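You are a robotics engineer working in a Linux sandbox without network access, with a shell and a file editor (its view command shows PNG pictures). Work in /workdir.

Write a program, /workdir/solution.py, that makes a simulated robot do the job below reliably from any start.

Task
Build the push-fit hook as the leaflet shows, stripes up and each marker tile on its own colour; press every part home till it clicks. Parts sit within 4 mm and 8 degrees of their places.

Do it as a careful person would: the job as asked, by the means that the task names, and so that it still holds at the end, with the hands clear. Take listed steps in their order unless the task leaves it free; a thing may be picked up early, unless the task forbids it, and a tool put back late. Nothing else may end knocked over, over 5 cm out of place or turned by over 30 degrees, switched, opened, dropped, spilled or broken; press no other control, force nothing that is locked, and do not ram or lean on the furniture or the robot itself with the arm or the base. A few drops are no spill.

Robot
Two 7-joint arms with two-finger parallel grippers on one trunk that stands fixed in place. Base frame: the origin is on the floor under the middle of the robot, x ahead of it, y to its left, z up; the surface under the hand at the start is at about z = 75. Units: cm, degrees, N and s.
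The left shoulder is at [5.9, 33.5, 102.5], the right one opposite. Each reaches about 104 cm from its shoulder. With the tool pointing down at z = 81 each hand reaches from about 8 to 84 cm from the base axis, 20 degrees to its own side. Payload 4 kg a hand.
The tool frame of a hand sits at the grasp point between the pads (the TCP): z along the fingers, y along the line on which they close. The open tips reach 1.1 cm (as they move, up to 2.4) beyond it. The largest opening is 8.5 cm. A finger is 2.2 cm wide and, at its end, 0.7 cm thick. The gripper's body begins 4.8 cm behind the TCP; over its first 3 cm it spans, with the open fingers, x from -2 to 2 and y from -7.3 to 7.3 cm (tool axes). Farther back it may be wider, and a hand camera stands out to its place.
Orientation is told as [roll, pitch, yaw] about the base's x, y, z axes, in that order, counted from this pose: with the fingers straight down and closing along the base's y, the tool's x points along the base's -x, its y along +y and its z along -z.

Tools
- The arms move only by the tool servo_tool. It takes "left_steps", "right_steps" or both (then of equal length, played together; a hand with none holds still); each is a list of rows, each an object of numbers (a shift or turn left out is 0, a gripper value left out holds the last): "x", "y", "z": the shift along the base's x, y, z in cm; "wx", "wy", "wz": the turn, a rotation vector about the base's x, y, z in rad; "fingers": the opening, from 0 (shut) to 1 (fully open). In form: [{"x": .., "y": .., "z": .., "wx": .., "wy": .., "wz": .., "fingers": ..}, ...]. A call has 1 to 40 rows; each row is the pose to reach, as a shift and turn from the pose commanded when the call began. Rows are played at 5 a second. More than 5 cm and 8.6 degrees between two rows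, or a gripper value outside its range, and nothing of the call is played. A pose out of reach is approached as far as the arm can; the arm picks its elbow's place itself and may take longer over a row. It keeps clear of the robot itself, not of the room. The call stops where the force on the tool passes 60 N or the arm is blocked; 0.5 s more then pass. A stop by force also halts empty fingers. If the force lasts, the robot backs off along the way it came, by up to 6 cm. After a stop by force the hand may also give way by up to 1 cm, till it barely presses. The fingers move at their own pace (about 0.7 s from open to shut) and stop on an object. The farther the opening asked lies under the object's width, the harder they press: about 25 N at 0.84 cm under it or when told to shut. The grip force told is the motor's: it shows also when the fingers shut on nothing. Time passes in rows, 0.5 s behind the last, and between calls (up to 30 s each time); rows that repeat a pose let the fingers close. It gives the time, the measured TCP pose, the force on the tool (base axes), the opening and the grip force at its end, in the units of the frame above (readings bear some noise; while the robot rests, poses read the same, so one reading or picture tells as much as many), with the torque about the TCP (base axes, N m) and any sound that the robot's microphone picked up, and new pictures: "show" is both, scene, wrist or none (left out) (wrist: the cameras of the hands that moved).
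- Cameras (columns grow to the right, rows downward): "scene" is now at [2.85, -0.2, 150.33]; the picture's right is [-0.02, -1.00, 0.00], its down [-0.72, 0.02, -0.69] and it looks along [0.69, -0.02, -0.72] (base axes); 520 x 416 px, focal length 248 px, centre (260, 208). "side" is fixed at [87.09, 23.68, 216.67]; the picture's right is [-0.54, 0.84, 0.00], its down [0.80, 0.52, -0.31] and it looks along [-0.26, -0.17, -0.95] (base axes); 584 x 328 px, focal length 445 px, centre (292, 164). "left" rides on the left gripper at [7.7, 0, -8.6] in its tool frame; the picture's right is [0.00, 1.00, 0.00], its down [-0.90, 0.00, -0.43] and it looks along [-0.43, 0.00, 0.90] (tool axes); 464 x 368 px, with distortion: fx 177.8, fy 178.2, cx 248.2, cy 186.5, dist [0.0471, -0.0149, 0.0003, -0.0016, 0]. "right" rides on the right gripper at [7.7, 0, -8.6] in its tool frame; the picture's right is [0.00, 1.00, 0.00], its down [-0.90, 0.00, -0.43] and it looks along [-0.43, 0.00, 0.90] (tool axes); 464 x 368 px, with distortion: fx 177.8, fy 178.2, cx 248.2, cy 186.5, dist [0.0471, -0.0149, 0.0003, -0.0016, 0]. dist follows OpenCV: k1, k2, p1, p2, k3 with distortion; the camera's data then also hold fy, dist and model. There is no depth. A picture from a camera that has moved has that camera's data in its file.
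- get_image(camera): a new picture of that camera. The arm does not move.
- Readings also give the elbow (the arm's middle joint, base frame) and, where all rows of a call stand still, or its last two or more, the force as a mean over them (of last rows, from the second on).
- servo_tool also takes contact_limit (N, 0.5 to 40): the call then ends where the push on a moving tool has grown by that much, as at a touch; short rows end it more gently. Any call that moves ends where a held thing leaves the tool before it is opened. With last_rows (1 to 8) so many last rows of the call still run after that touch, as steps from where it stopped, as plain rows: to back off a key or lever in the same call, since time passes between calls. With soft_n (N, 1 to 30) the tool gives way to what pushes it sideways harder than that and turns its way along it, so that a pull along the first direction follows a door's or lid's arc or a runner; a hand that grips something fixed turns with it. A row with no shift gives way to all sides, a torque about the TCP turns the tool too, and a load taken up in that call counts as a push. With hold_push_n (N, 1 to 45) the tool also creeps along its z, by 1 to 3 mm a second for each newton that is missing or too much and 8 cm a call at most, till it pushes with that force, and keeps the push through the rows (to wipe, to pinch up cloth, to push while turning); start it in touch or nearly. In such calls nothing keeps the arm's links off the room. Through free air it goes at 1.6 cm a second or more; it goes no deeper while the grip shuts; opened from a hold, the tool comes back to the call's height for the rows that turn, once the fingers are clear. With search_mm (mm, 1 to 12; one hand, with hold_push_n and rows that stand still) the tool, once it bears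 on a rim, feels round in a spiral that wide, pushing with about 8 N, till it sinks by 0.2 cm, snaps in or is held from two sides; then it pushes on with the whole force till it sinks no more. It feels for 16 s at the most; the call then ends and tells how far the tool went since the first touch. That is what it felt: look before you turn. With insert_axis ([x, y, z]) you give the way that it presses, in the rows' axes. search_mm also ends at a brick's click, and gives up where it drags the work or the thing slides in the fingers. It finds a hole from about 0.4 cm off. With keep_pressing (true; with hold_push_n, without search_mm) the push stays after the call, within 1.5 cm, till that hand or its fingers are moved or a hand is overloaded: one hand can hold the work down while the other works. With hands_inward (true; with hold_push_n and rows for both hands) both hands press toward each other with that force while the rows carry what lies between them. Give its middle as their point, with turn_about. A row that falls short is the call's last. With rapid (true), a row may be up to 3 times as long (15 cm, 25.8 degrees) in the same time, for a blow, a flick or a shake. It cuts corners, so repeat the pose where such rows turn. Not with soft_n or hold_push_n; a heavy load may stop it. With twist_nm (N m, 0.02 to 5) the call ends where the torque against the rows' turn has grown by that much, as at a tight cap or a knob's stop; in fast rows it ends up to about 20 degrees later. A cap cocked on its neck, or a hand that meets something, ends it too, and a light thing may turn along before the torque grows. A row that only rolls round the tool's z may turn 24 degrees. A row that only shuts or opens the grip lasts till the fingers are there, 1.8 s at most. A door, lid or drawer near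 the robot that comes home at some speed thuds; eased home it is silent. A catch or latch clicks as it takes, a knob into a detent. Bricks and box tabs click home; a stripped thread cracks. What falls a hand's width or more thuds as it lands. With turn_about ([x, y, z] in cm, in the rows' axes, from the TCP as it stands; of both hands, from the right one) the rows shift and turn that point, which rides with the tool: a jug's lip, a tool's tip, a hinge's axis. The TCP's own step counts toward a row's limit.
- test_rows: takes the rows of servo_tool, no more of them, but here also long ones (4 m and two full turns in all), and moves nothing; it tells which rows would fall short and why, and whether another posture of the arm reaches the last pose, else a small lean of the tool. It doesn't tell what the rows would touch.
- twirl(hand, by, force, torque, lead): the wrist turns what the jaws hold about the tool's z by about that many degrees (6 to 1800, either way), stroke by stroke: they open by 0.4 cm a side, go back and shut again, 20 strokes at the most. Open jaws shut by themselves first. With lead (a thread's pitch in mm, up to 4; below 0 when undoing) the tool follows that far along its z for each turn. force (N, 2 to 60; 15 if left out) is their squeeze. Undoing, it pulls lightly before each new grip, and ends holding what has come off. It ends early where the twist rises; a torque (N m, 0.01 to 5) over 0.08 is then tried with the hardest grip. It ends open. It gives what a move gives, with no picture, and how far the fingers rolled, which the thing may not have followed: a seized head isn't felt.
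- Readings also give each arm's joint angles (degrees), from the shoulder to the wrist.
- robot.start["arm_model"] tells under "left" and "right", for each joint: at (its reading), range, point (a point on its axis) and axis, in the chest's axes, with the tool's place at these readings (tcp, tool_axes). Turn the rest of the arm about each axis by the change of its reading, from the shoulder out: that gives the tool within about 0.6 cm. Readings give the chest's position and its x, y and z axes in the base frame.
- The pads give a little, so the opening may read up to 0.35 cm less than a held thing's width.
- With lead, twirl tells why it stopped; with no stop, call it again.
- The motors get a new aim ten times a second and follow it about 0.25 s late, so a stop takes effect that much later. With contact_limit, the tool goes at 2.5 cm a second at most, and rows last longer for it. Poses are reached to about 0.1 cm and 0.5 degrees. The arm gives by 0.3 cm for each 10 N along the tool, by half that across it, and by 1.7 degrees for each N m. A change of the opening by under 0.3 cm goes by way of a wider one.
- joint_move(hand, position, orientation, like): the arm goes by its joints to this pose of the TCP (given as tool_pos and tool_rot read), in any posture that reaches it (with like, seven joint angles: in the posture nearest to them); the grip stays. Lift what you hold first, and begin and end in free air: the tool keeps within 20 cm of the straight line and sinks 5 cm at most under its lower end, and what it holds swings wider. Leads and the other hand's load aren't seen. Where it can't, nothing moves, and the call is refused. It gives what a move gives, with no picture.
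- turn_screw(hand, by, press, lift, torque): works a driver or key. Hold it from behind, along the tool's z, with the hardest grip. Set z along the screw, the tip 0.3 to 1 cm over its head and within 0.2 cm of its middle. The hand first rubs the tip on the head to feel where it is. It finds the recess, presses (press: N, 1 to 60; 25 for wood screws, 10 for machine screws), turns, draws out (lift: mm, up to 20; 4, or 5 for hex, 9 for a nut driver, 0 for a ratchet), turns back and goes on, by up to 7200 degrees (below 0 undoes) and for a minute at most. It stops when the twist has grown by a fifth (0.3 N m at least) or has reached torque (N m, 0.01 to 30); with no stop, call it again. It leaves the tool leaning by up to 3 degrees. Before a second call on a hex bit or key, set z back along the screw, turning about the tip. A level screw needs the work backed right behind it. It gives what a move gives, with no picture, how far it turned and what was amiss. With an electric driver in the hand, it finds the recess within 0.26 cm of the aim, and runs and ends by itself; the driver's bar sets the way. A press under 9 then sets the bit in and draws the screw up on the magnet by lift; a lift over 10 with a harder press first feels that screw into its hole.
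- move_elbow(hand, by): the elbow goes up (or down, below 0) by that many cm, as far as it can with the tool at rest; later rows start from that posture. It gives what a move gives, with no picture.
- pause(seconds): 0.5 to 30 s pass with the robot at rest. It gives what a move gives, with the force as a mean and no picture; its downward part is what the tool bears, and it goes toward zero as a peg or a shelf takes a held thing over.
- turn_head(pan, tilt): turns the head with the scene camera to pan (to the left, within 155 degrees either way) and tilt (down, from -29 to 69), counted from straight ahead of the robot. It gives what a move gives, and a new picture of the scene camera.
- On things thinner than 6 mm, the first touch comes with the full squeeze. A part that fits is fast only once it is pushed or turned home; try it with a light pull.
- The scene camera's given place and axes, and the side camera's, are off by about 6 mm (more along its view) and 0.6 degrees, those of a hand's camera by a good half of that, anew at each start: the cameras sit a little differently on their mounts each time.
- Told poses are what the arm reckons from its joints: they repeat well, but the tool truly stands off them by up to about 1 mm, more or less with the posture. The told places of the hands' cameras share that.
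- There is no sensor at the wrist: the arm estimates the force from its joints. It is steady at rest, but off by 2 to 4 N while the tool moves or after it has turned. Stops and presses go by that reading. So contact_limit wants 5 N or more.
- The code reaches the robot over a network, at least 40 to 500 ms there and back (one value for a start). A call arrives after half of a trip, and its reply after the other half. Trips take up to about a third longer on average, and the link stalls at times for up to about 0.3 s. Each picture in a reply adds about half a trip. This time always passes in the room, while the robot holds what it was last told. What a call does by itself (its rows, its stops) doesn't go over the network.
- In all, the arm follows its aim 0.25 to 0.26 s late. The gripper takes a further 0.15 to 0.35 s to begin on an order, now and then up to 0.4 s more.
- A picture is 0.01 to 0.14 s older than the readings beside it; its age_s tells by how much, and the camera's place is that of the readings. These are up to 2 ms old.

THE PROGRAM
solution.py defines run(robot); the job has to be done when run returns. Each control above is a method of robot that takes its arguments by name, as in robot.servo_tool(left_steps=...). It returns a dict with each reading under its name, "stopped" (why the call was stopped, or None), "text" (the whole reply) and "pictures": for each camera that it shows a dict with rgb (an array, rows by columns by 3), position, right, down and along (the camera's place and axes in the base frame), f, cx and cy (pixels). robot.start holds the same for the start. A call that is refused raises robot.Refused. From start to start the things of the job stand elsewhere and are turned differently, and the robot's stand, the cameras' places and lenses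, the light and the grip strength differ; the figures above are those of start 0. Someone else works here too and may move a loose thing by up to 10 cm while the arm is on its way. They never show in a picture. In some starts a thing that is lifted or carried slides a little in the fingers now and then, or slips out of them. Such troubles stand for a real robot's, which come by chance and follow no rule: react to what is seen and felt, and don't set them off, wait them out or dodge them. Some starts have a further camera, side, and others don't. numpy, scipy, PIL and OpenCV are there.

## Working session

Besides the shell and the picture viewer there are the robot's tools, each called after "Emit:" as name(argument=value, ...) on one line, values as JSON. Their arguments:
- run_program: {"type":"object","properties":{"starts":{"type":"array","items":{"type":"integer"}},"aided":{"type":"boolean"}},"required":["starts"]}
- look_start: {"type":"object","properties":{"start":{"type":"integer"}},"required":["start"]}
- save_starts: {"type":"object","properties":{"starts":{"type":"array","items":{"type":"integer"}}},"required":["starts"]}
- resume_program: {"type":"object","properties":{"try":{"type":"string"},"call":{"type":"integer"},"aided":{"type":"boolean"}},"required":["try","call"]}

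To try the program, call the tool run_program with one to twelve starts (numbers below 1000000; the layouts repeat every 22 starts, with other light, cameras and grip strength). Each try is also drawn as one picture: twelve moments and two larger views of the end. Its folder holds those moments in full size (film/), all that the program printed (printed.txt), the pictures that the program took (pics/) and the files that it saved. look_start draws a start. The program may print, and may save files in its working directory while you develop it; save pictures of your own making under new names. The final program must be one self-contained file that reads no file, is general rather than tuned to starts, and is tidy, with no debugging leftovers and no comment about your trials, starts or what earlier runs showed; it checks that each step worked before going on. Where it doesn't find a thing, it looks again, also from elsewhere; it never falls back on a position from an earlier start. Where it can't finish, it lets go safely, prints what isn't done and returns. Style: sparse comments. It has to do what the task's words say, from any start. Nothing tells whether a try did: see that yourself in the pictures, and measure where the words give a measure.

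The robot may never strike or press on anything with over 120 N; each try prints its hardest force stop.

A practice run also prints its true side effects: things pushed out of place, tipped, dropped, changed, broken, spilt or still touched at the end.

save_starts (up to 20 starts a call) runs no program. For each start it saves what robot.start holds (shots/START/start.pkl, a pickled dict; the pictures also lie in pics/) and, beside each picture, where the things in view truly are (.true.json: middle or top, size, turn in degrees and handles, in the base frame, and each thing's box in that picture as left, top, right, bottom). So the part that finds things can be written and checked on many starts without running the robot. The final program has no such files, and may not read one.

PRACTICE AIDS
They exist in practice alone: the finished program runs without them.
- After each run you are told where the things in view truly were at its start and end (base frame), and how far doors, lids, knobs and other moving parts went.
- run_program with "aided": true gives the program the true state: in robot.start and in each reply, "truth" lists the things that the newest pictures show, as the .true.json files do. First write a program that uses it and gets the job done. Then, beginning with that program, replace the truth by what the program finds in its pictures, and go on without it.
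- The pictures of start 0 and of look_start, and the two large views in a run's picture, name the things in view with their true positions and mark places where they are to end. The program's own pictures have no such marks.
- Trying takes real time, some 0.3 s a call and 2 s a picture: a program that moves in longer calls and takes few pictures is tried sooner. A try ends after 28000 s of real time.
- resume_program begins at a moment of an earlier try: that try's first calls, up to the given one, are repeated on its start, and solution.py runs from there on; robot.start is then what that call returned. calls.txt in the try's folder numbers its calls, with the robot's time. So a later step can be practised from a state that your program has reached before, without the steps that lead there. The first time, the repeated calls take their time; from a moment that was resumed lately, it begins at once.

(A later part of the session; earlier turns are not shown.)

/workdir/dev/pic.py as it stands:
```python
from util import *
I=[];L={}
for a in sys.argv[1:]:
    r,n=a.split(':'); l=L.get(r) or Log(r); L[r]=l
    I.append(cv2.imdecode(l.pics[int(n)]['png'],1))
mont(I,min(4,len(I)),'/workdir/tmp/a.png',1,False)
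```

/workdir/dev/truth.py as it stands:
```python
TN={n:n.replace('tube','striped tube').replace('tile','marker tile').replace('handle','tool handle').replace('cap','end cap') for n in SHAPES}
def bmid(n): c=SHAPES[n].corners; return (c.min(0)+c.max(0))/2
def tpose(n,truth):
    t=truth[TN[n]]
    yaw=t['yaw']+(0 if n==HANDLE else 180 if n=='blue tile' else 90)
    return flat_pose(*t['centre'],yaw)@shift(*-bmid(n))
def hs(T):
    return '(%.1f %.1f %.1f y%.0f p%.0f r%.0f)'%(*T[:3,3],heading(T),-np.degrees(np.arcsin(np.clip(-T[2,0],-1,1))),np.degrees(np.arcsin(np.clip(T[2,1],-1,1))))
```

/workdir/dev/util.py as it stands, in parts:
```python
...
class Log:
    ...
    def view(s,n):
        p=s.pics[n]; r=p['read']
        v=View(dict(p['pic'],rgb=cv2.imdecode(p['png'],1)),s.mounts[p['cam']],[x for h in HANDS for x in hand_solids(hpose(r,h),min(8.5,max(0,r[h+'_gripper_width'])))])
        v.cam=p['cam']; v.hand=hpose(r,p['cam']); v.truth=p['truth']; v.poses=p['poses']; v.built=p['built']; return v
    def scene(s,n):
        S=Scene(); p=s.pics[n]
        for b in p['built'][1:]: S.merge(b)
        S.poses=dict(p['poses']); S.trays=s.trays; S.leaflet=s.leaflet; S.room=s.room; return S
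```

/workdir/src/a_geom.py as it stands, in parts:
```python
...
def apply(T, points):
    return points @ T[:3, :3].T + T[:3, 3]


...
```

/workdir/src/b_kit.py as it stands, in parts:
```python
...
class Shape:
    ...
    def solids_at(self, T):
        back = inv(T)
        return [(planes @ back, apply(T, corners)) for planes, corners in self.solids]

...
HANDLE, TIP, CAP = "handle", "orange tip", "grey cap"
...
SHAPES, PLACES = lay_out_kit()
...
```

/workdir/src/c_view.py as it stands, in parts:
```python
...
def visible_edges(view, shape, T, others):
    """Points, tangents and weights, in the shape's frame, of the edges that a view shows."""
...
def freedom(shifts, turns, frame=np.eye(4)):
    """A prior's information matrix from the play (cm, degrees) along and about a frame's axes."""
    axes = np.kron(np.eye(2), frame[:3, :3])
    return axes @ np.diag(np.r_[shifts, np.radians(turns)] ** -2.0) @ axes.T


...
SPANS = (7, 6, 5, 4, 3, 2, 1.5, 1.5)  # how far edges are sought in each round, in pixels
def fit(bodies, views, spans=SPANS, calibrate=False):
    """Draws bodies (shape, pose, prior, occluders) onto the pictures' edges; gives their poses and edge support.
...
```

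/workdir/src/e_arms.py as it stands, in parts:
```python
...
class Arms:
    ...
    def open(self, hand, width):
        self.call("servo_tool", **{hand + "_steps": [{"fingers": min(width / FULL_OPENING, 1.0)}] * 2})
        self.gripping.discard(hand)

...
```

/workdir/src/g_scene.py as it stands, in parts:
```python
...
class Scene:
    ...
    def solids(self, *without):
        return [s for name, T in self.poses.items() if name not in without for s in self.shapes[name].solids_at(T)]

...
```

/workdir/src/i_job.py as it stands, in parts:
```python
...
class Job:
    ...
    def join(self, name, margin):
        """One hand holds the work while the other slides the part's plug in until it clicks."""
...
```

```bash
cd /workdir && cp -r src dev/src_010; grep -c snap runs/010_*/out.txt; grep -n "pop\|thud\|REFUSED" runs/010_*/out.txt | cut -c1-200; grep -B14 -A6 "pop" runs/010_start9/out.txt | cut -c1-160
```

```text
runs/010_start1/out.txt:13
runs/010_start15/out.txt:13
runs/010_start2/out.txt:13
runs/010_start21/out.txt:14
runs/010_start3/out.txt:13
runs/010_start9/out.txt:13
runs/010_start9/out.txt:155:[400 748s]   * servo_tool None pop
[368 691s] tracked handle 0.72 [0.03 0.07] ERR [0.03 0.02 0.  ] y-0.5 t0/0
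[371 695s] gripped 0.54 [-0.01 -0.06 -0.  ] ERR [-0.03  0.12 -0.  ] y-0.4 t0/90
[373 698s] advance 1.80 0.96 False -4.49 4.20
[374 700s]   * servo_tool None snap
[374 700s] advance 1.96 0.04 True -11.08 8.39
[375 701s] advance -0.70 0.00 True -3.49 9.38
[378 705s] ===== grey cap
[378 705s] carry grey cap left (58.3 42.1 78.1 y175 p-0 r-0) (63.2 21.2 77.7 y90 p0 r0)
[384 716s] tracked grey cap 0.51 [0.03 0.37] ERR [-0.01  0.05 -0.  ] y0.4 t0/90
[389 724s] in hand grey cap [0.48 0.51] [-0.07  0.05  0.04] 2.56 ERR [0.02 0.11 0.02] y0.0 t3/90
[391 729s]   * servo_tool stopped in row 12 (left hand): the force on the tool changed by as much as was asked; the commanded pose now lies on the row's line, a
[391 729s] set down 0.16
[393 731s] join right (63.0 -1.4 77.7 y90 p-0 r0) (63.2 21.2 77.7 y90 p0 r0)
[398 743s] tracked handle 0.74 [0.42 0.62] ERR [-0.03  0.01  0.  ] y0.1 t0/0
[400 748s]   * servo_tool None pop
[403 752s] tracked grey cap 0.64 [0.08 0.42] ERR [-0.08  0.11 -0.  ] y-0.9 t0/90
[403 752s] tracked handle 0.79 [0.03 0.02] ERR [-0.04  0.04  0.  ] y0.2 t0/0
[406 756s] gripped 0.44 [ 0.03 -0.06 -0.  ] ERR [-0.01  0.09 -0.  ] y0.4 t0/90
[408 758s] advance 1.80 0.61 False -0.91 0.30
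[409 760s] advance 1.61 0.12 False -9.60 5.21
[410 761s]   * servo_tool None snap
```

```bash
cd /workdir && for s in 1 2 3 9 15 21; do echo "-- $s"; grep "peg\|search\|host" runs/010_start$s/out.txt | sed 's/search .*chest axes.*\]\], *//' | cut -c1-230; done
```

```text
-- 1
[466 994s] host 0.00 [-0.01 -0.    0.  ]
[469 999s] peg [-0.13 -0.01 -0.55] False [ 0.9  0.5 -0.2]
[469 999s] peg [-0.13 -0.01 -0.55] False [ 0.9  0.5 -0.2]
[469 999s] peg [-0.13 -0.01 -0.55] False [ 0.9  0.5 -0.2]
[470 1001s] peg [-0.04 -0.    0.06] True [ 0.7 -0.8  4.1]
[486 1033s] host 0.64 [-0.02 -0.01  0.01]
[490 1040s] peg [-0.37 -0.03 -0.45] False [0.8 0.6 1.3]
[490 1040s] peg [-0.37 -0.03 -0.45] False [0.8 0.6 1.3]
[490 1040s] peg [-0.37 -0.03 -0.45] False [0.8 0.6 1.3]
[491 1041s] peg [-0.11 -0.04  0.06] True [-0.3  1.5  3.3]
[511 1080s] host 0.00 [0.01 0.01 0.  ]
[515 1086s] peg [-0.03 -0.03 -0.58] False [-1.5  2.4  0.1]
[515 1086s] peg [-0.03 -0.03 -0.58] False [-1.5  2.4  0.1]
[515 1086s] peg [-0.03 -0.03 -0.58] False [-1.5  2.4  0.1]
[517 1089s] peg [-0.01  0.01  0.09] False [-2.5 -1.2  7.7]
-- 2
[448 841s] host 0.00 [-0. -0.  0.]
[452 846s] peg [-0.14  0.01 -0.61] False [-0.6  0.3 -0.1]
[452 846s] peg [-0.14  0.01 -0.61] False [-0.6  0.3 -0.1]
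[452 846s] peg [-0.14  0.01 -0.61] False [-0.6  0.3 -0.1]
[453 848s] peg [0.   0.01 0.04] True [-0.2 -0.7  5.5]
[473 881s] host 0.68 [-0.02 -0.03 -0.  ]
[477 886s] peg [-0.02 -0.01 -0.62] False [ 0.4  0.2 -0.2]
[477 886s] peg [-0.02 -0.01 -0.62] False [ 0.4  0.2 -0.2]
[477 886s] peg [-0.02 -0.01 -0.62] False [ 0.4  0.2 -0.2]
[478 888s] peg [ 0.   -0.04  0.02] True [-1.9  0.   4.8]
[496 914s] host 0.00 [ 0.01 -0.08  0.  ]
[500 920s] peg [-0.03 -0.08 -0.6 ] False [-1.8  0.5  0.8]
[500 920s] peg [-0.03 -0.08 -0.6 ] False [-1.8  0.5  0.8]
[500 920s] peg [-0.03 -0.08 -0.6 ] False [-1.8  0.5  0.8]
[501 921s] peg [ 0.02 -0.07  0.05] True [ 0.2 -1.5  4.2]
-- 3
[509 1206s] host 0.00 [ 0.01 -0.01 -0.01]
[513 1214s] peg [-0.33 -0.01 -0.55] False [-1.5  0.9  0.6]
[513 1214s] peg [-0.33 -0.01 -0.55] False [-1.5  0.9  0.6]
[513 1214s] peg [-0.33 -0.01 -0.55] False [-1.5  0.9  0.6]
[514 1216s] peg [ 0.    0.06 -0.01] True [-0.8 -2.1  7.2]
[534 1254s] host 0.65 [0.01 0.02 0.  ]
[538 1262s] peg [-0.02  0.   -0.65] False [-0.2 -0.4  0. ]
[538 1262s] peg [-0.02  0.   -0.65] False [-0.2 -0.4  0. ]
[541 1264s] host 0.66 [-0.    0.01  0.  ]
[543 1269s] peg [-0.03  0.01 -0.57] False [ 1.5 -0.4 -1. ]
[543 1269s] peg [-0.03  0.01 -0.57] False [ 1.5 -0.4 -1. ]
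[543 1269s] peg [-0.03  0.01 -0.57] False [ 1.5 -0.4 -1. ]
[544 1271s] peg [-0.05  0.05  0.1 ] True [-2.1 -0.9  4.2]
[562 1305s] host 0.00 [-0.01 -0.01 -0.  ]
[566 1313s] peg [ 0.1   0.01 -0.49] False [ 1.3 -1.3  0.4]
[566 1313s] peg [ 0.1   0.01 -0.49] False [ 1.3 -1.3  0.4]
[566 1313s] peg [ 0.1   0.01 -0.49] False [ 1.3 -1.3  0.4]
[567 1314s] peg [-0.05  0.01  0.04] True [-2.7 -0.8  4.8]
-- 9
[434 796s] host 0.31 [0.12 0.04 0.  ]
[438 802s] peg [ 0.03 -0.03 -0.7 ] False [-1.1  1.4  0.5]
[438 802s] peg [ 0.03 -0.03 -0.7 ] False [-1.1  1.4  0.5]
[441 804s] host 0.00 [0.   0.03 0.  ]
[444 808s] peg [-0.01 -0.01 -0.52] False [-2.3 -2.5 -0.2]
[444 808s] peg [-0.01 -0.01 -0.52] False [-2.3 -2.5 -0.2]
[444 808s] peg [-0.01 -0.01 -0.52] False [-2.3 -2.5 -0.2]
[445 810s] peg [-0.05 -0.01  0.11] True [-0.2  0.5  2.9]
[465 839s] host 0.77 [ 0.01  0.01 -0.  ]
[467 842s] peg [-0.19  0.03 -0.52] False [-2.1  2.2  2.3]
[467 842s] peg [-0.19  0.03 -0.52] False [-2.1  2.2  2.3]
[467 842s] peg [-0.19  0.03 -0.52] False [-2.1  2.2  2.3]
[468 843s] peg [-0.07  0.04  0.1 ] True [ 0.4 -1.   0.8]
[486 868s] host 0.31 [ 0.    0.03 -0.  ]
[488 871s] peg [-0.19 -0.   -0.52] False [0.1 0.  3.4]
[488 871s] peg [-0.19 -0.   -0.52] False [0.1 0.  3.4]
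[488 871s] peg [-0.19 -0.   -0.52] False [0.1 0.  3.4]
[489 873s] peg [-0.02  0.02  0.05] True [ 1.2 -0.2  2.2]
-- 15
[532 975s] host 0.00 [-0.01 -0.01  0.  ]
[536 980s] peg [ 0.   -0.04 -0.53] False [0.  0.1 1.1]
[536 980s] peg [ 0.   -0.04 -0.53] False [0.  0.1 1.1]
[536 980s] peg [ 0.   -0.04 -0.53] False [0.  0.1 1.1]
[537 982s] peg [ 0.01 -0.02  0.09] True [-0.6 -1.1  3.9]
[593 1076s] host 0.65 [ 0.02  0.02 -0.  ]
[597 1081s] peg [-0.04 -0.08 -0.56] False [ 1.8 -0.9 -0.2]
[597 1081s] peg [-0.04 -0.08 -0.56] False [ 1.8 -0.9 -0.2]
[597 1081s] peg [-0.04 -0.08 -0.56] False [ 1.8 -0.9 -0.2]
[598 1082s] peg [-0.07 -0.    0.11] True [ 0.2 -1.3  2.2]
[618 1114s] host 0.00 [-0.01 -0.    0.  ]
[622 1120s] peg [-0.14 -0.03 -0.56] False [-2.5  0.8  0.5]
[622 1120s] peg [-0.14 -0.03 -0.56] False [-2.5  0.8  0.5]
[622 1120s] peg [-0.14 -0.03 -0.56] False [-2.5  0.8  0.5]
[623 1121s] peg [ 0.02 -0.03  0.08] True [-1.4 -0.4  3.9]
-- 21
[492 1110s] host 0.00 [-0.01 -0.    0.  ]
[496 1117s] peg [-0.22 -0.06 -1.09] False [-0.3  1.   0.6]
[497 1122s] search ['heard: snap', 'stopped in row 5 (right hand): it sank and bears again, or is held from two sides; the commanded pose is now the measured one']
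[497 1122s] peg [-0.22 -0.02  0.16] True [-0.5  1.3  0.8]
[497 1122s] peg [-0.22 -0.02  0.16] True [-0.5  1.3  0.8]
[515 1154s] host 0.67 [0.   0.01 0.  ]
[519 1161s] peg [-0.03 -0.03 -0.57] False [-1.3  0.3  0.9]
[519 1161s] peg [-0.03 -0.03 -0.57] False [-1.3  0.3  0.9]
[519 1161s] peg [-0.03 -0.03 -0.57] False [-1.3  0.3  0.9]
[520 1163s] peg [-0.    0.    0.05] True [ 0.3 -0.4  4.1]
[538 1196s] host 0.00 [ 0.02  0.01 -0.  ]
[541 1202s] peg [-0.03 -0.02 -0.62] False [ 0.7 -0.6  0.4]
[541 1202s] peg [-0.03 -0.02 -0.62] False [ 0.7 -0.6  0.4]
[541 1202s] peg [-0.03 -0.02 -0.62] False [ 0.7 -0.6  0.4]
[542 1204s] peg [-0.04  0.02  0.01] True [-1.3  0.2  4.8]
```

```bash
cd /workdir && cat > dev/raw.py <<'E'
import sys,re
run=sys.argv[1]; a,b=int(sys.argv[2]),int(sys.argv[3]); hands=sys.argv[4:] or ['left','right']
for l in open('/workdir/runs/%s/raw.txt'%run):
    n=int(l.split()[0])
    if a<=n<=b:
        cmd,rep=l.split('=>'); keep=[x.strip() for x in rep.split('|') if any(x.strip().startswith(h+k) for h in hands for k in('_tool','_wrist','_gripper_w','_joint')) or 'heard' in x or 'stopped' in x]
        print(re.sub(r"[' ]",'',cmd)[:170],'=>',re.sub(r'_tool|_wrist|_gripper|ight|eft|,| angles','',' '.join(keep))[:420])
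E
python dev/raw.py 010_start9 399 400 right; echo; grep -B3 -A3 "snap" runs/010_start21/out.txt | grep "snap\|====" | cut -c1-100 | tr '\n' ' ' | sed 's/ *\* servo_tool//g'; echo; grep -B22 -A3 "SETBACK" runs/010_start3/out.txt | cut -c1-140;  grep -B3 "SETBACK orange" runs/010_start15/out.txt | cut -c1-240; grep -B14 SETBACK runs/010_start1/out.txt | cut -c1-140
```

```text
399servo_tool{right_steps:(3,{x:-0.17,y:0.23,z:-5.06,wx:-0.0,wy:-0.0,wz:0.01}),contact_limit:8} => r_pos: [62.84 -1.14 77.75] r_rot: [-0.3 0.0 90.4] r_force: [-1.0 -2.7 3.0] r_torque: [0.43 -0.15 0.26] r_width: 4.4 r_joint: [19.6 63.9 -25.4 54.6 25.2 65.7 -131.8]
400servo_tool{right_steps:(2,{fingers:0.0})} => r_pos: [62.84 -1.14 77.78] r_rot: [-0.3 0.0 90.4] r_force: [-1.0 -2.0 3.0] r_torque: [0.41 -0.11 0.22] r_width: 2.81 r_joint: [19.6 63.9 -25.4 54.6 25.2 65.7 -131.8] heard: pop

[101 235s] None snap [105 241s] ===== red tee [136 315s] None snap [140 322s] ===== purple tube [170 389s] None snap [174 396s] ===== green elbow [204 466s] None snap [208 473s] ===== teal tube [296 673s] None snap [300 680s] ===== blue tee [328 746s] None snap [332 752s] ===== black elbow [362 828s] None snap [366 834s] ===== yellow tube [397 910s] None snap [401 917s] ===== orange tip [432 985s] None snap [436 992s] ===== grey cap [468 1062s] None snap [472 1069s] ===== blue tile [497 1122s] stopped in row 5 (right hand): it sank and bears again, or is held from t [497 1122s] search ['heard: snap', 'stopped in row 5 (right hand): it sank and bears again, or is he [499 1126s] ===== green tile [520 1163s] None snap [522 1167s] ===== red tile [542 1204s] None snap 
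[360 867s] advance 1.63 -0.02 True -9.16 8.84
[361 868s] advance -0.70 -0.02 True -1.89 4.11
[364 874s] ===== orange tip
[364 874s] carry orange tip left (50.3 28.6 78.1 y161 p0 r-0) (35.6 -15.1 77.7 y119 p0 r0)
[370 887s] tracked orange tip 0.61 [0.08 0.38] ERR [-0.2  -0.05 -0.  ] y0.4 t0/90
[375 899s] in hand orange tip [0.54 0.57] [-0.01  0.09  0.07] 1.72 ERR [-0.25 -0.02 -0.06] y-0.2 t2/90
[377 905s] set down 0.13
[379 909s] join right (49.1 -21.0 78.0 y-151 p-15 r-0) (35.2 -14.5 77.7 y119 p0 r0)
[384 922s] tracked handle 0.74 [0.09 0.16] ERR [-0.01 -0.01  0.  ] y-0.0 t0/0
[389 935s] tracked orange tip 0.64 [0.07 0.18] ERR [-0.2 -0.  -0. ] y-0.0 t0/90
[389 935s] tracked handle 0.64 [0.08 0.1 ] ERR [-0.07 -0.13 -0.  ] y0.0 t0/0
[392 941s] gripped 0.59 [-0.02 -0.11 -0.  ] ERR [-0.14 -0.01 -0.  ] y-0.2 t0/90
[394 945s]   * servo_tool stopped in row 4 (left hand): the force on the tool changed by as much as was asked; the commanded pose now lies o
[394 945s] advance 1.80 2.05 False -0.66 -1.34
[396 948s]   * servo_tool stopped in row 5 (left hand): the force on the tool changed by as much as was asked; the commanded pose now lies o
[396 948s] advance 1.80 2.08 False -1.40 -1.23
[398 952s] advance 1.80 1.34 False -5.79 0.84
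[400 956s]   * servo_tool stopped in row 5 (left hand): the force on the tool changed by as much as was asked; the commanded pose now lies o
[400 956s] advance 1.80 2.03 False -0.03 -0.44
[402 959s]   * servo_tool stopped in row 5 (left hand): the force on the tool changed by as much as was asked; the commanded pose now lies o
[402 959s] advance 1.80 2.07 False -3.09 1.20
[404 963s] advance 1.80 1.61 False -1.50 -0.54
[404 963s] SETBACK orange tip the plug does not enter the socket
[433 1024s] inspected orange tip 0.70 (37.0 -18.4 76.4 y-61 p0 r0) ERR [-0.2  -0.04 -0.  ] y-0.1 t0/90
[433 1024s] ===== orange tip
[433 1024s] join right (43.9 -24.7 77.7 y-149 p0 r-0) (35.5 -15.8 78.1 y119 p30 r-0)
[58 109s] carry handle right (57.3 -2.4 77.7 y-73 p-0 r0) (51.5 7.7 77.7 y120 p-0 r0)
[62 115s] tracked handle 0.81 [0.09 0.17] ERR [ 0.13  0.05 -0.  ] y0.5 t0/0
[66 124s]   * servo_tool stopped in row 9 (right hand): the held thing left the tool; the commanded pose is now the measured one None
[66 124s] SETBACK orange tube the right hand stopped 8.3 cm and 120 degrees short of its goal
[361 780s] tracked handle 0.66 [0.12 0.21] ERR [ 0.2  -0.08  0.  ] y-0.5 t0/0
[364 785s] gripped 0.59 [-0.03 -0.02 -0.  ] ERR [-0.04  0.08 -0.  ] y0.1 t0/90
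[366 789s] advance 1.80 0.96 False -5.26 2.67
[367 790s] advance 1.96 0.09 False -8.78 9.98
[368 792s]   * servo_tool None snap
[368 792s] advance 0.70 -0.13 True -14.21 13.22
[369 794s] advance -1.40 -0.11 True -2.47 6.07
[372 798s] ===== grey cap
[372 798s] carry grey cap left (58.2 40.1 78.1 y-178 p-0 r0) (46.9 24.6 77.7 y119 p0 r0)
[378 811s] tracked grey cap 0.58 [0.1  0.31] ERR [-0.14  0.01 -0.  ] y-0.0 t0/90
[383 821s] in hand grey cap [0.5  0.53] [0.01 0.04 0.15] 1.66 ERR [-0.11  0.07 -0.12] y0.5 t2/90
[385 826s] set down 0.07
[387 830s] join right (58.1 4.9 77.7 y119 p-0 r0) (46.9 24.6 77.7 y119 p0 r0)
[392 840s] tracked handle 0.87 [0.77 1.4 ] ERR [ 0.09 -0.12 -0.  ] y-0.2 t0/0
[392 840s] SETBACK grey cap the work has moved
```

```bash
cd /workdir && python dev/raw.py 010_start3 391 404 | sed 's/[lr]_joint: \[[^]]*\]//g; s/[lr]_torque: \[[^]]*\]//g; s/wx.*wz:[-0-9.]*//' | cut -c1-330; python dev/pic.py 010_start3:{384,389,392}
```

```text
391servo_tool{left_steps:(2,{fingers:0.0})} => l_pos: [35.25 -14.56 77.79] l_rot: [0.2 0.4 118.8] l_force: [1.6 0.5 1.2]  l_width: 2.8  r_pos: [49.15 -21.03 78.01] r_rot: [0.2 -15.1 -151.1] r_force: [-2.3 1.0 -0.1]  r_width: 2.8 
392get_image{camera:left} => 
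393servo_tool{left_steps:(2,{x:0.23,y:-0.32,z:-0.01,})} => l_pos: [35.44 -14.84 77.79] l_rot: [0.1 0.3 119.3] l_force: [0.4 0.9 2.6]  l_width: 2.8  r_pos: [49.15 -21.03 78.01] r_rot: [0.2 -15.1 -151.1] r_force: [-1.8 0.3 0.1]  r_width: 2.8 
394servo_tool{left_steps:(5,{x:0.87,y:-1.57,z:-0.0,}),contact_limit:9} => l_pos: [35.83 -15.4 77.81] l_rot: [0.2 0.4 119.3] l_force: [-0.1 0.7 0.4]  l_width: 2.8  r_pos: [49.29 -21.17 78.02] r_rot: [0.3 -15.1 -150.6] r_force: [-0.6 1.2 0.2]  r_width: 2.8  stopped in row 4 (l hand): the force on the tool changed by as much as was
395servo_tool{left_steps:(3,{x:-0.22,y:0.59,z:-0.03,})} => l_pos: [35.59 -14.86 77.79] l_rot: [0.1 0.4 119.3] l_force: [0.6 -1.4 1.9]  l_width: 2.8  r_pos: [49.25 -21.18 78.02] r_rot: [0.2 -15.1 -150.6] r_force: [-1.5 1.2 -0.4]  r_width: 2.8 
396servo_tool{left_steps:(5,{x:0.87,y:-1.57,z:-0.0,}),contact_limit:9} => l_pos: [36.08 -15.43 77.79] l_rot: [0.1 -0.1 118.9] l_force: [-0.9 1.1 0.9]  l_width: 2.8  r_pos: [49.33 -21.27 78.01] r_rot: [0.3 -15.1 -150.2] r_force: [-1.1 0.8 -0.3]  r_width: 2.8  stopped in row 5 (l hand): the force on the tool changed by as much as 
397servo_tool{left_steps:(3,{x:-0.73,y:0.48,z:-0.01,})} => l_pos: [35.3 -14.93 77.79] l_rot: [0.4 0.3 118.9] l_force: [-2.3 -0.4 0.7]  l_width: 2.8  r_pos: [49.34 -21.27 78.01] r_rot: [0.3 -15.1 -150.2] r_force: [-1.6 1.6 -0.4]  r_width: 2.8 
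398servo_tool{left_steps:(5,{x:0.87,y:-1.57,z:-0.0,}),contact_limit:9} => l_pos: [36.07 -16.43 77.79] l_rot: [0.3 0.2 118.9] l_force: [-0.4 6.4 0.3]  l_width: 2.8  r_pos: [49.38 -21.33 78.03] r_rot: [0.3 -15.1 -149.9] r_force: [-0.8 -1.4 -0.4]  r_width: 2.8 
399servo_tool{left_steps:(4,{x:-0.59,y:1.55,z:0.11,})} => l_pos: [35.58 -15.06 77.89] l_rot: [-0.2 0.7 118.9] l_force: [1.2 0.4 -2.9]  l_width: 2.8  r_pos: [49.31 -21.23 78.0] r_rot: [0.3 -15.1 -150.2] r_force: [-1.3 1.4 0.3]  r_width: 2.8 
400servo_tool{left_steps:(5,{x:0.87,y:-1.57,z:-0.0,}),contact_limit:9} => l_pos: [36.06 -15.9 77.91] l_rot: [-0.2 0.3 118.9] l_force: [-2.4 -1.3 0.9]  l_width: 2.8  r_pos: [49.45 -21.54 78.01] r_rot: [0.3 -15.1 -149.8] r_force: [0.0 0.5 -0.3]  r_width: 2.8  stopped in row 5 (l hand): the force on the tool changed by as much as w
401servo_tool{left_steps:(4,{x:-0.32,y:1.17,z:-0.13,})} => l_pos: [35.66 -14.66 77.77] l_rot: [0.3 0.4 119.0] l_force: [-0.9 -0.6 0.9]  l_width: 2.8  r_pos: [49.44 -21.5 78.01] r_rot: [0.3 -15.1 -149.7] r_force: [-1.0 0.6 -0.7]  r_width: 2.8 
402servo_tool{left_steps:(5,{x:0.87,y:-1.57,z:-0.0,}),contact_limit:9} => l_pos: [36.38 -15.93 77.79] l_rot: [0.2 0.1 119.0] l_force: [0.3 3.7 0.4]  l_width: 2.8  r_pos: [49.54 -21.68 78.02] r_rot: [0.3 -15.1 -149.4] r_force: [-0.4 -1.6 -1.0]  r_width: 2.8  stopped in row 5 (l hand): the force on the tool changed by as much as w
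403servo_tool{left_steps:(4,{x:-1.16,y:0.91,z:-0.01,})} => l_pos: [35.22 -14.99 77.8] l_rot: [0.2 0.1 119.0] l_force: [0.5 1.0 0.2]  l_width: 2.8  r_pos: [49.54 -21.65 78.02] r_rot: [0.3 -15.1 -149.4] r_force: [0.2 -0.9 -1.4]  r_width: 2.8 
404servo_tool{left_steps:(5,{x:0.87,y:-1.57,z:-0.0,}),contact_limit:9} => l_pos: [36.12 -16.61 77.79] l_rot: [0.2 0.2 119.0] l_force: [-2.0 0.6 -0.5]  l_width: 2.8  r_pos: [49.54 -21.65 78.02] r_rot: [0.3 -15.1 -149.3] r_force: [-0.4 0.4 -1.4]  r_width: 2.8 
```

View /workdir/tmp/a.png

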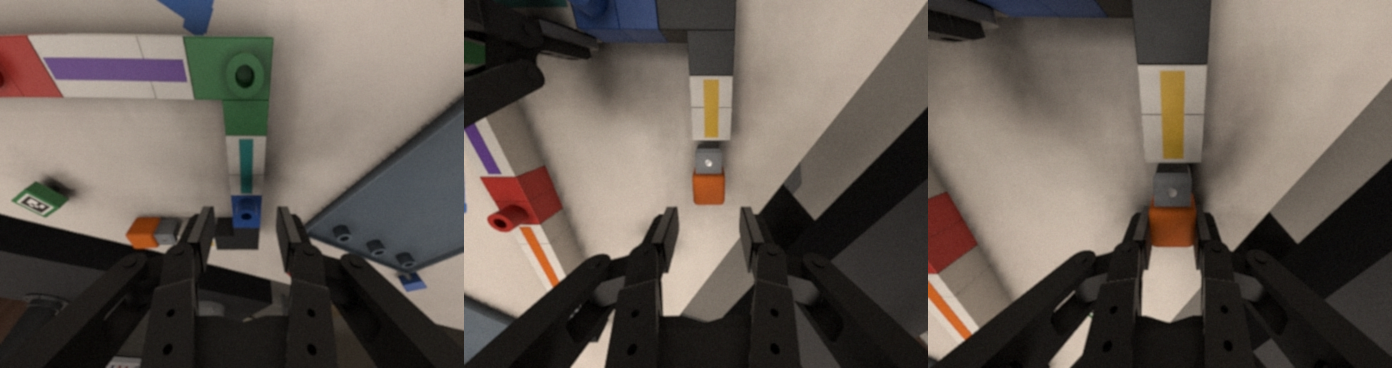

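```bash
cd /workdir && export OMP_NUM_THREADS=1 && cat > dev/t10.py <<'E'
from util import *
names=list(SHAPES); HOST={n:names[i-1] for i,n in enumerate(names)}; HOST[CAP]=HANDLE
rows=[]
for R in sys.argv[1:]:
    l=Log(R)
    for i,(N,tag,(name,T)) in enumerate(l.fits):
        if tag!='gripped': continue
        v=l.view(N); S=l.scene(N); work=S.poses[HANDLE]; host=HOST[name]; v0=l.view(l.fits[i-1][0]); S.poses[name]=T
        others=S.solids(HANDLE)+[s for p in v.built if p!=host for s in SHAPES[p].solids_at(work@PLACES[p])]
        ax=(work@PLACES[name])[:3,:2]
        ep=(apply(T,bmid(name))-v.truth[TN[name]]['centre'])@ax
        def e(H): return (apply(H,bmid(host))-v.truth[TN[host]]['centre'])@ax-ep
        P=freedom((.07,.07,.002),(.02,.02,.05))
        o=[e(work@PLACES[host])]; k=[]
        for V in ([v],[v0,v]):
            (H,),s=fit([(SHAPES[host],work@PLACES[host],P,others)],V,SPANS[3:]); o.append(e(H)); k.append(s[0])
        rows.append(np.ravel(o)); 
        if abs(np.ravel(o)[1::2]).max()>0.11: print(R,N,name,np.ravel(o),np.array(k),len(visible_edges(v,SHAPES[host],H,others)[0]))
rows=np.array(rows); print(len(rows),'rms',np.sqrt((rows**2).mean(0)).round(3),'max',abs(rows).max(0))
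E
python dev/t10.py 010_start{1,2,3,9,15,21}; grep -A12 "===== red tile" runs/010_start1/out.txt | cut -c1-150 | tail -9; python dev/raw.py 010_start1 515 523 right | sed 's/[lr]_joint: \[[^]]*\]//g; s/wx.*wz:[-0-9.]*//' | cut -c1-260
```

```text
010_start1 86 orange tube [ 0.15 -0.14  0.15 -0.14  0.13 -0.12] [0.   0.81] 0
010_start1 121 red tee [ 0.14 -0.15  0.14 -0.14  0.12 -0.15] [0.23 0.78] 1
010_start1 224 teal tube [ 0.05  0.12  0.   -0.04  0.01 -0.03] [0.78 0.79] 118
010_start1 259 blue tee [0.12 0.14 0.12 0.05 0.13 0.05] [0.91 0.9 ] 51
010_start3 357 yellow tube [-0.    0.21 -0.    0.03 -0.03  0.02] [0.77 0.74] 59
010_start3 481 grey cap [-0.06  0.16 -0.05  0.02 -0.05  0.03] [0.87 0.88] 134
010_start9 235 teal tube [0.11 0.12 0.   0.06 0.   0.07] [0.77 0.78] 132
010_start9 267 blue tee [0.04 0.1  0.04 0.12 0.04 0.13] [0.8  0.86] 16
010_start9 336 yellow tube [ 0.01  0.14 -0.    0.06  0.01  0.06] [0.85 0.9 ] 40
010_start9 371 orange tip [0.03 0.13 0.01 0.05 0.   0.05] [0.92 0.93] 70
010_start21 429 orange tip [-0.02  0.12 -0.03  0.09 -0.03  0.09] [0.84 0.85] 132
61 rms [0.08 0.07 0.07 0.05 0.07 0.05] max [0.22 0.21 0.18 0.14 0.2  0.15]
[505 1064s] tracked red tile 0.88 [0.02 0.45] ERR [-0.01 -0.08 -0.  ] y-0.6 t0/0
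[511 1080s] in hand red tile [0.68 0.71] [-0.29 -0.04  0.21] 6.25 ERR [-0.06  0.01 -0.23] y-1.0 t6/0
[511 1080s] tracked handle 0.80 [0.03 0.07] ERR [-0.01 -0.08  0.  ] y-0.0 t0/0
[511 1080s] host 0.00 [0.01 0.01 0.  ]
[515 1086s] peg [-0.03 -0.03 -0.58] False [-1.5  2.4  0.1]
[515 1086s] peg [-0.03 -0.03 -0.58] False [-1.5  2.4  0.1]
[515 1086s] peg [-0.03 -0.03 -0.58] False [-1.5  2.4  0.1]
[517 1089s] peg [-0.01  0.01  0.09] False [-2.5 -1.2  7.7]
[521 1100s]   * servo_tool stopped in row 15 (right hand): the force on the tool changed by as much as was asked; the commanded pose now lies on the r
515servo_tool{right_steps:(7,{x:-0.04,y:0.02,z:-1.02,}),contact_limit:6} => r_pos: [58.55 3.39 81.86] r_rot: [0.0 -6.0 -59.1] r_force: [-1.5 2.4 0.1] r_torque: [-0.31 0.08 0.02] r_width: 2.81 
516servo_tool{right_steps:(4,{x:0.0,y:0.0,z:-0.88,}),contact_limit:15} => r_pos: [58.6 3.37 81.19] r_rot: [0.1 -6.0 -59.1] r_force: [-0.6 -1.0 4.2] r_torque: [0.19 0.09 0.12] r_width: 2.81 
517servo_tool{right_steps:(2,{x:0.0,y:0.0,z:-0.3,}),contact_limit:15} => r_pos: [58.61 3.37 81.19] r_rot: [0.1 -6.0 -59.1] r_force: [-2.5 -1.2 7.7] r_torque: [0.02 0.06 0.0] r_width: 2.81 
518servo_tool{right_steps:(2,{fingers:0.52})} => r_pos: [58.6 3.36 81.2] r_rot: [0.1 -6.0 -59.1] r_force: [-0.3 0.0 -1.3] r_torque: [-0.06 -0.07 0.02] r_width: 4.4 
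519servo_tool{right_steps:(4,{x:0.0,y:0.0,z:5.0,})} => r_pos: [58.59 3.36 85.71] r_rot: [0.1 -6.0 -59.1] r_force: [-0.6 0.8 -0.8] r_torque: [-0.08 -0.05 -0.06] r_width: 4.4 
520servo_tool{right_steps:(7,{x:0.19,y:-0.4,z:0.09,,fingers:0.04})} => r_pos: [58.76 2.95 85.76] r_rot: [-0.3 0.1 -89.9] r_force: [0.5 -1.2 -0.6] r_torque: [0.32 0.07 0.06] r_width: 0.37 
521servo_tool{right_steps:(15,{x:0.02,y:0.01,z:-3.96,}),contact_limit:12} => r_pos: [58.82 3.03 82.77] r_rot: [0.0 -0.1 -89.9] r_force: [0.1 0.0 -0.6] r_torque: [-0.12 0.01 -0.09] r_width: 0.0  heard: snap stopped in row 15 (r hand): the force on the tool chan
522servo_tool{right_steps:(4,{x:-0.04,y:-0.07,z:5.03,})} => r_pos: [58.77 3.05 87.84] r_rot: [0.0 0.0 -89.8] r_force: [-0.7 1.4 -0.7] r_torque: [-0.39 -0.09 0.03] r_width: 0.18 
523servo_tool{right_steps:(2,{fingers:0.59})} => r_pos: [58.79 3.03 87.84] r_rot: [0.0 -0.1 -89.9] r_force: [-0.6 1.3 -0.5] r_torque: [-0.37 -0.07 0.09] r_width: 5.0 
```

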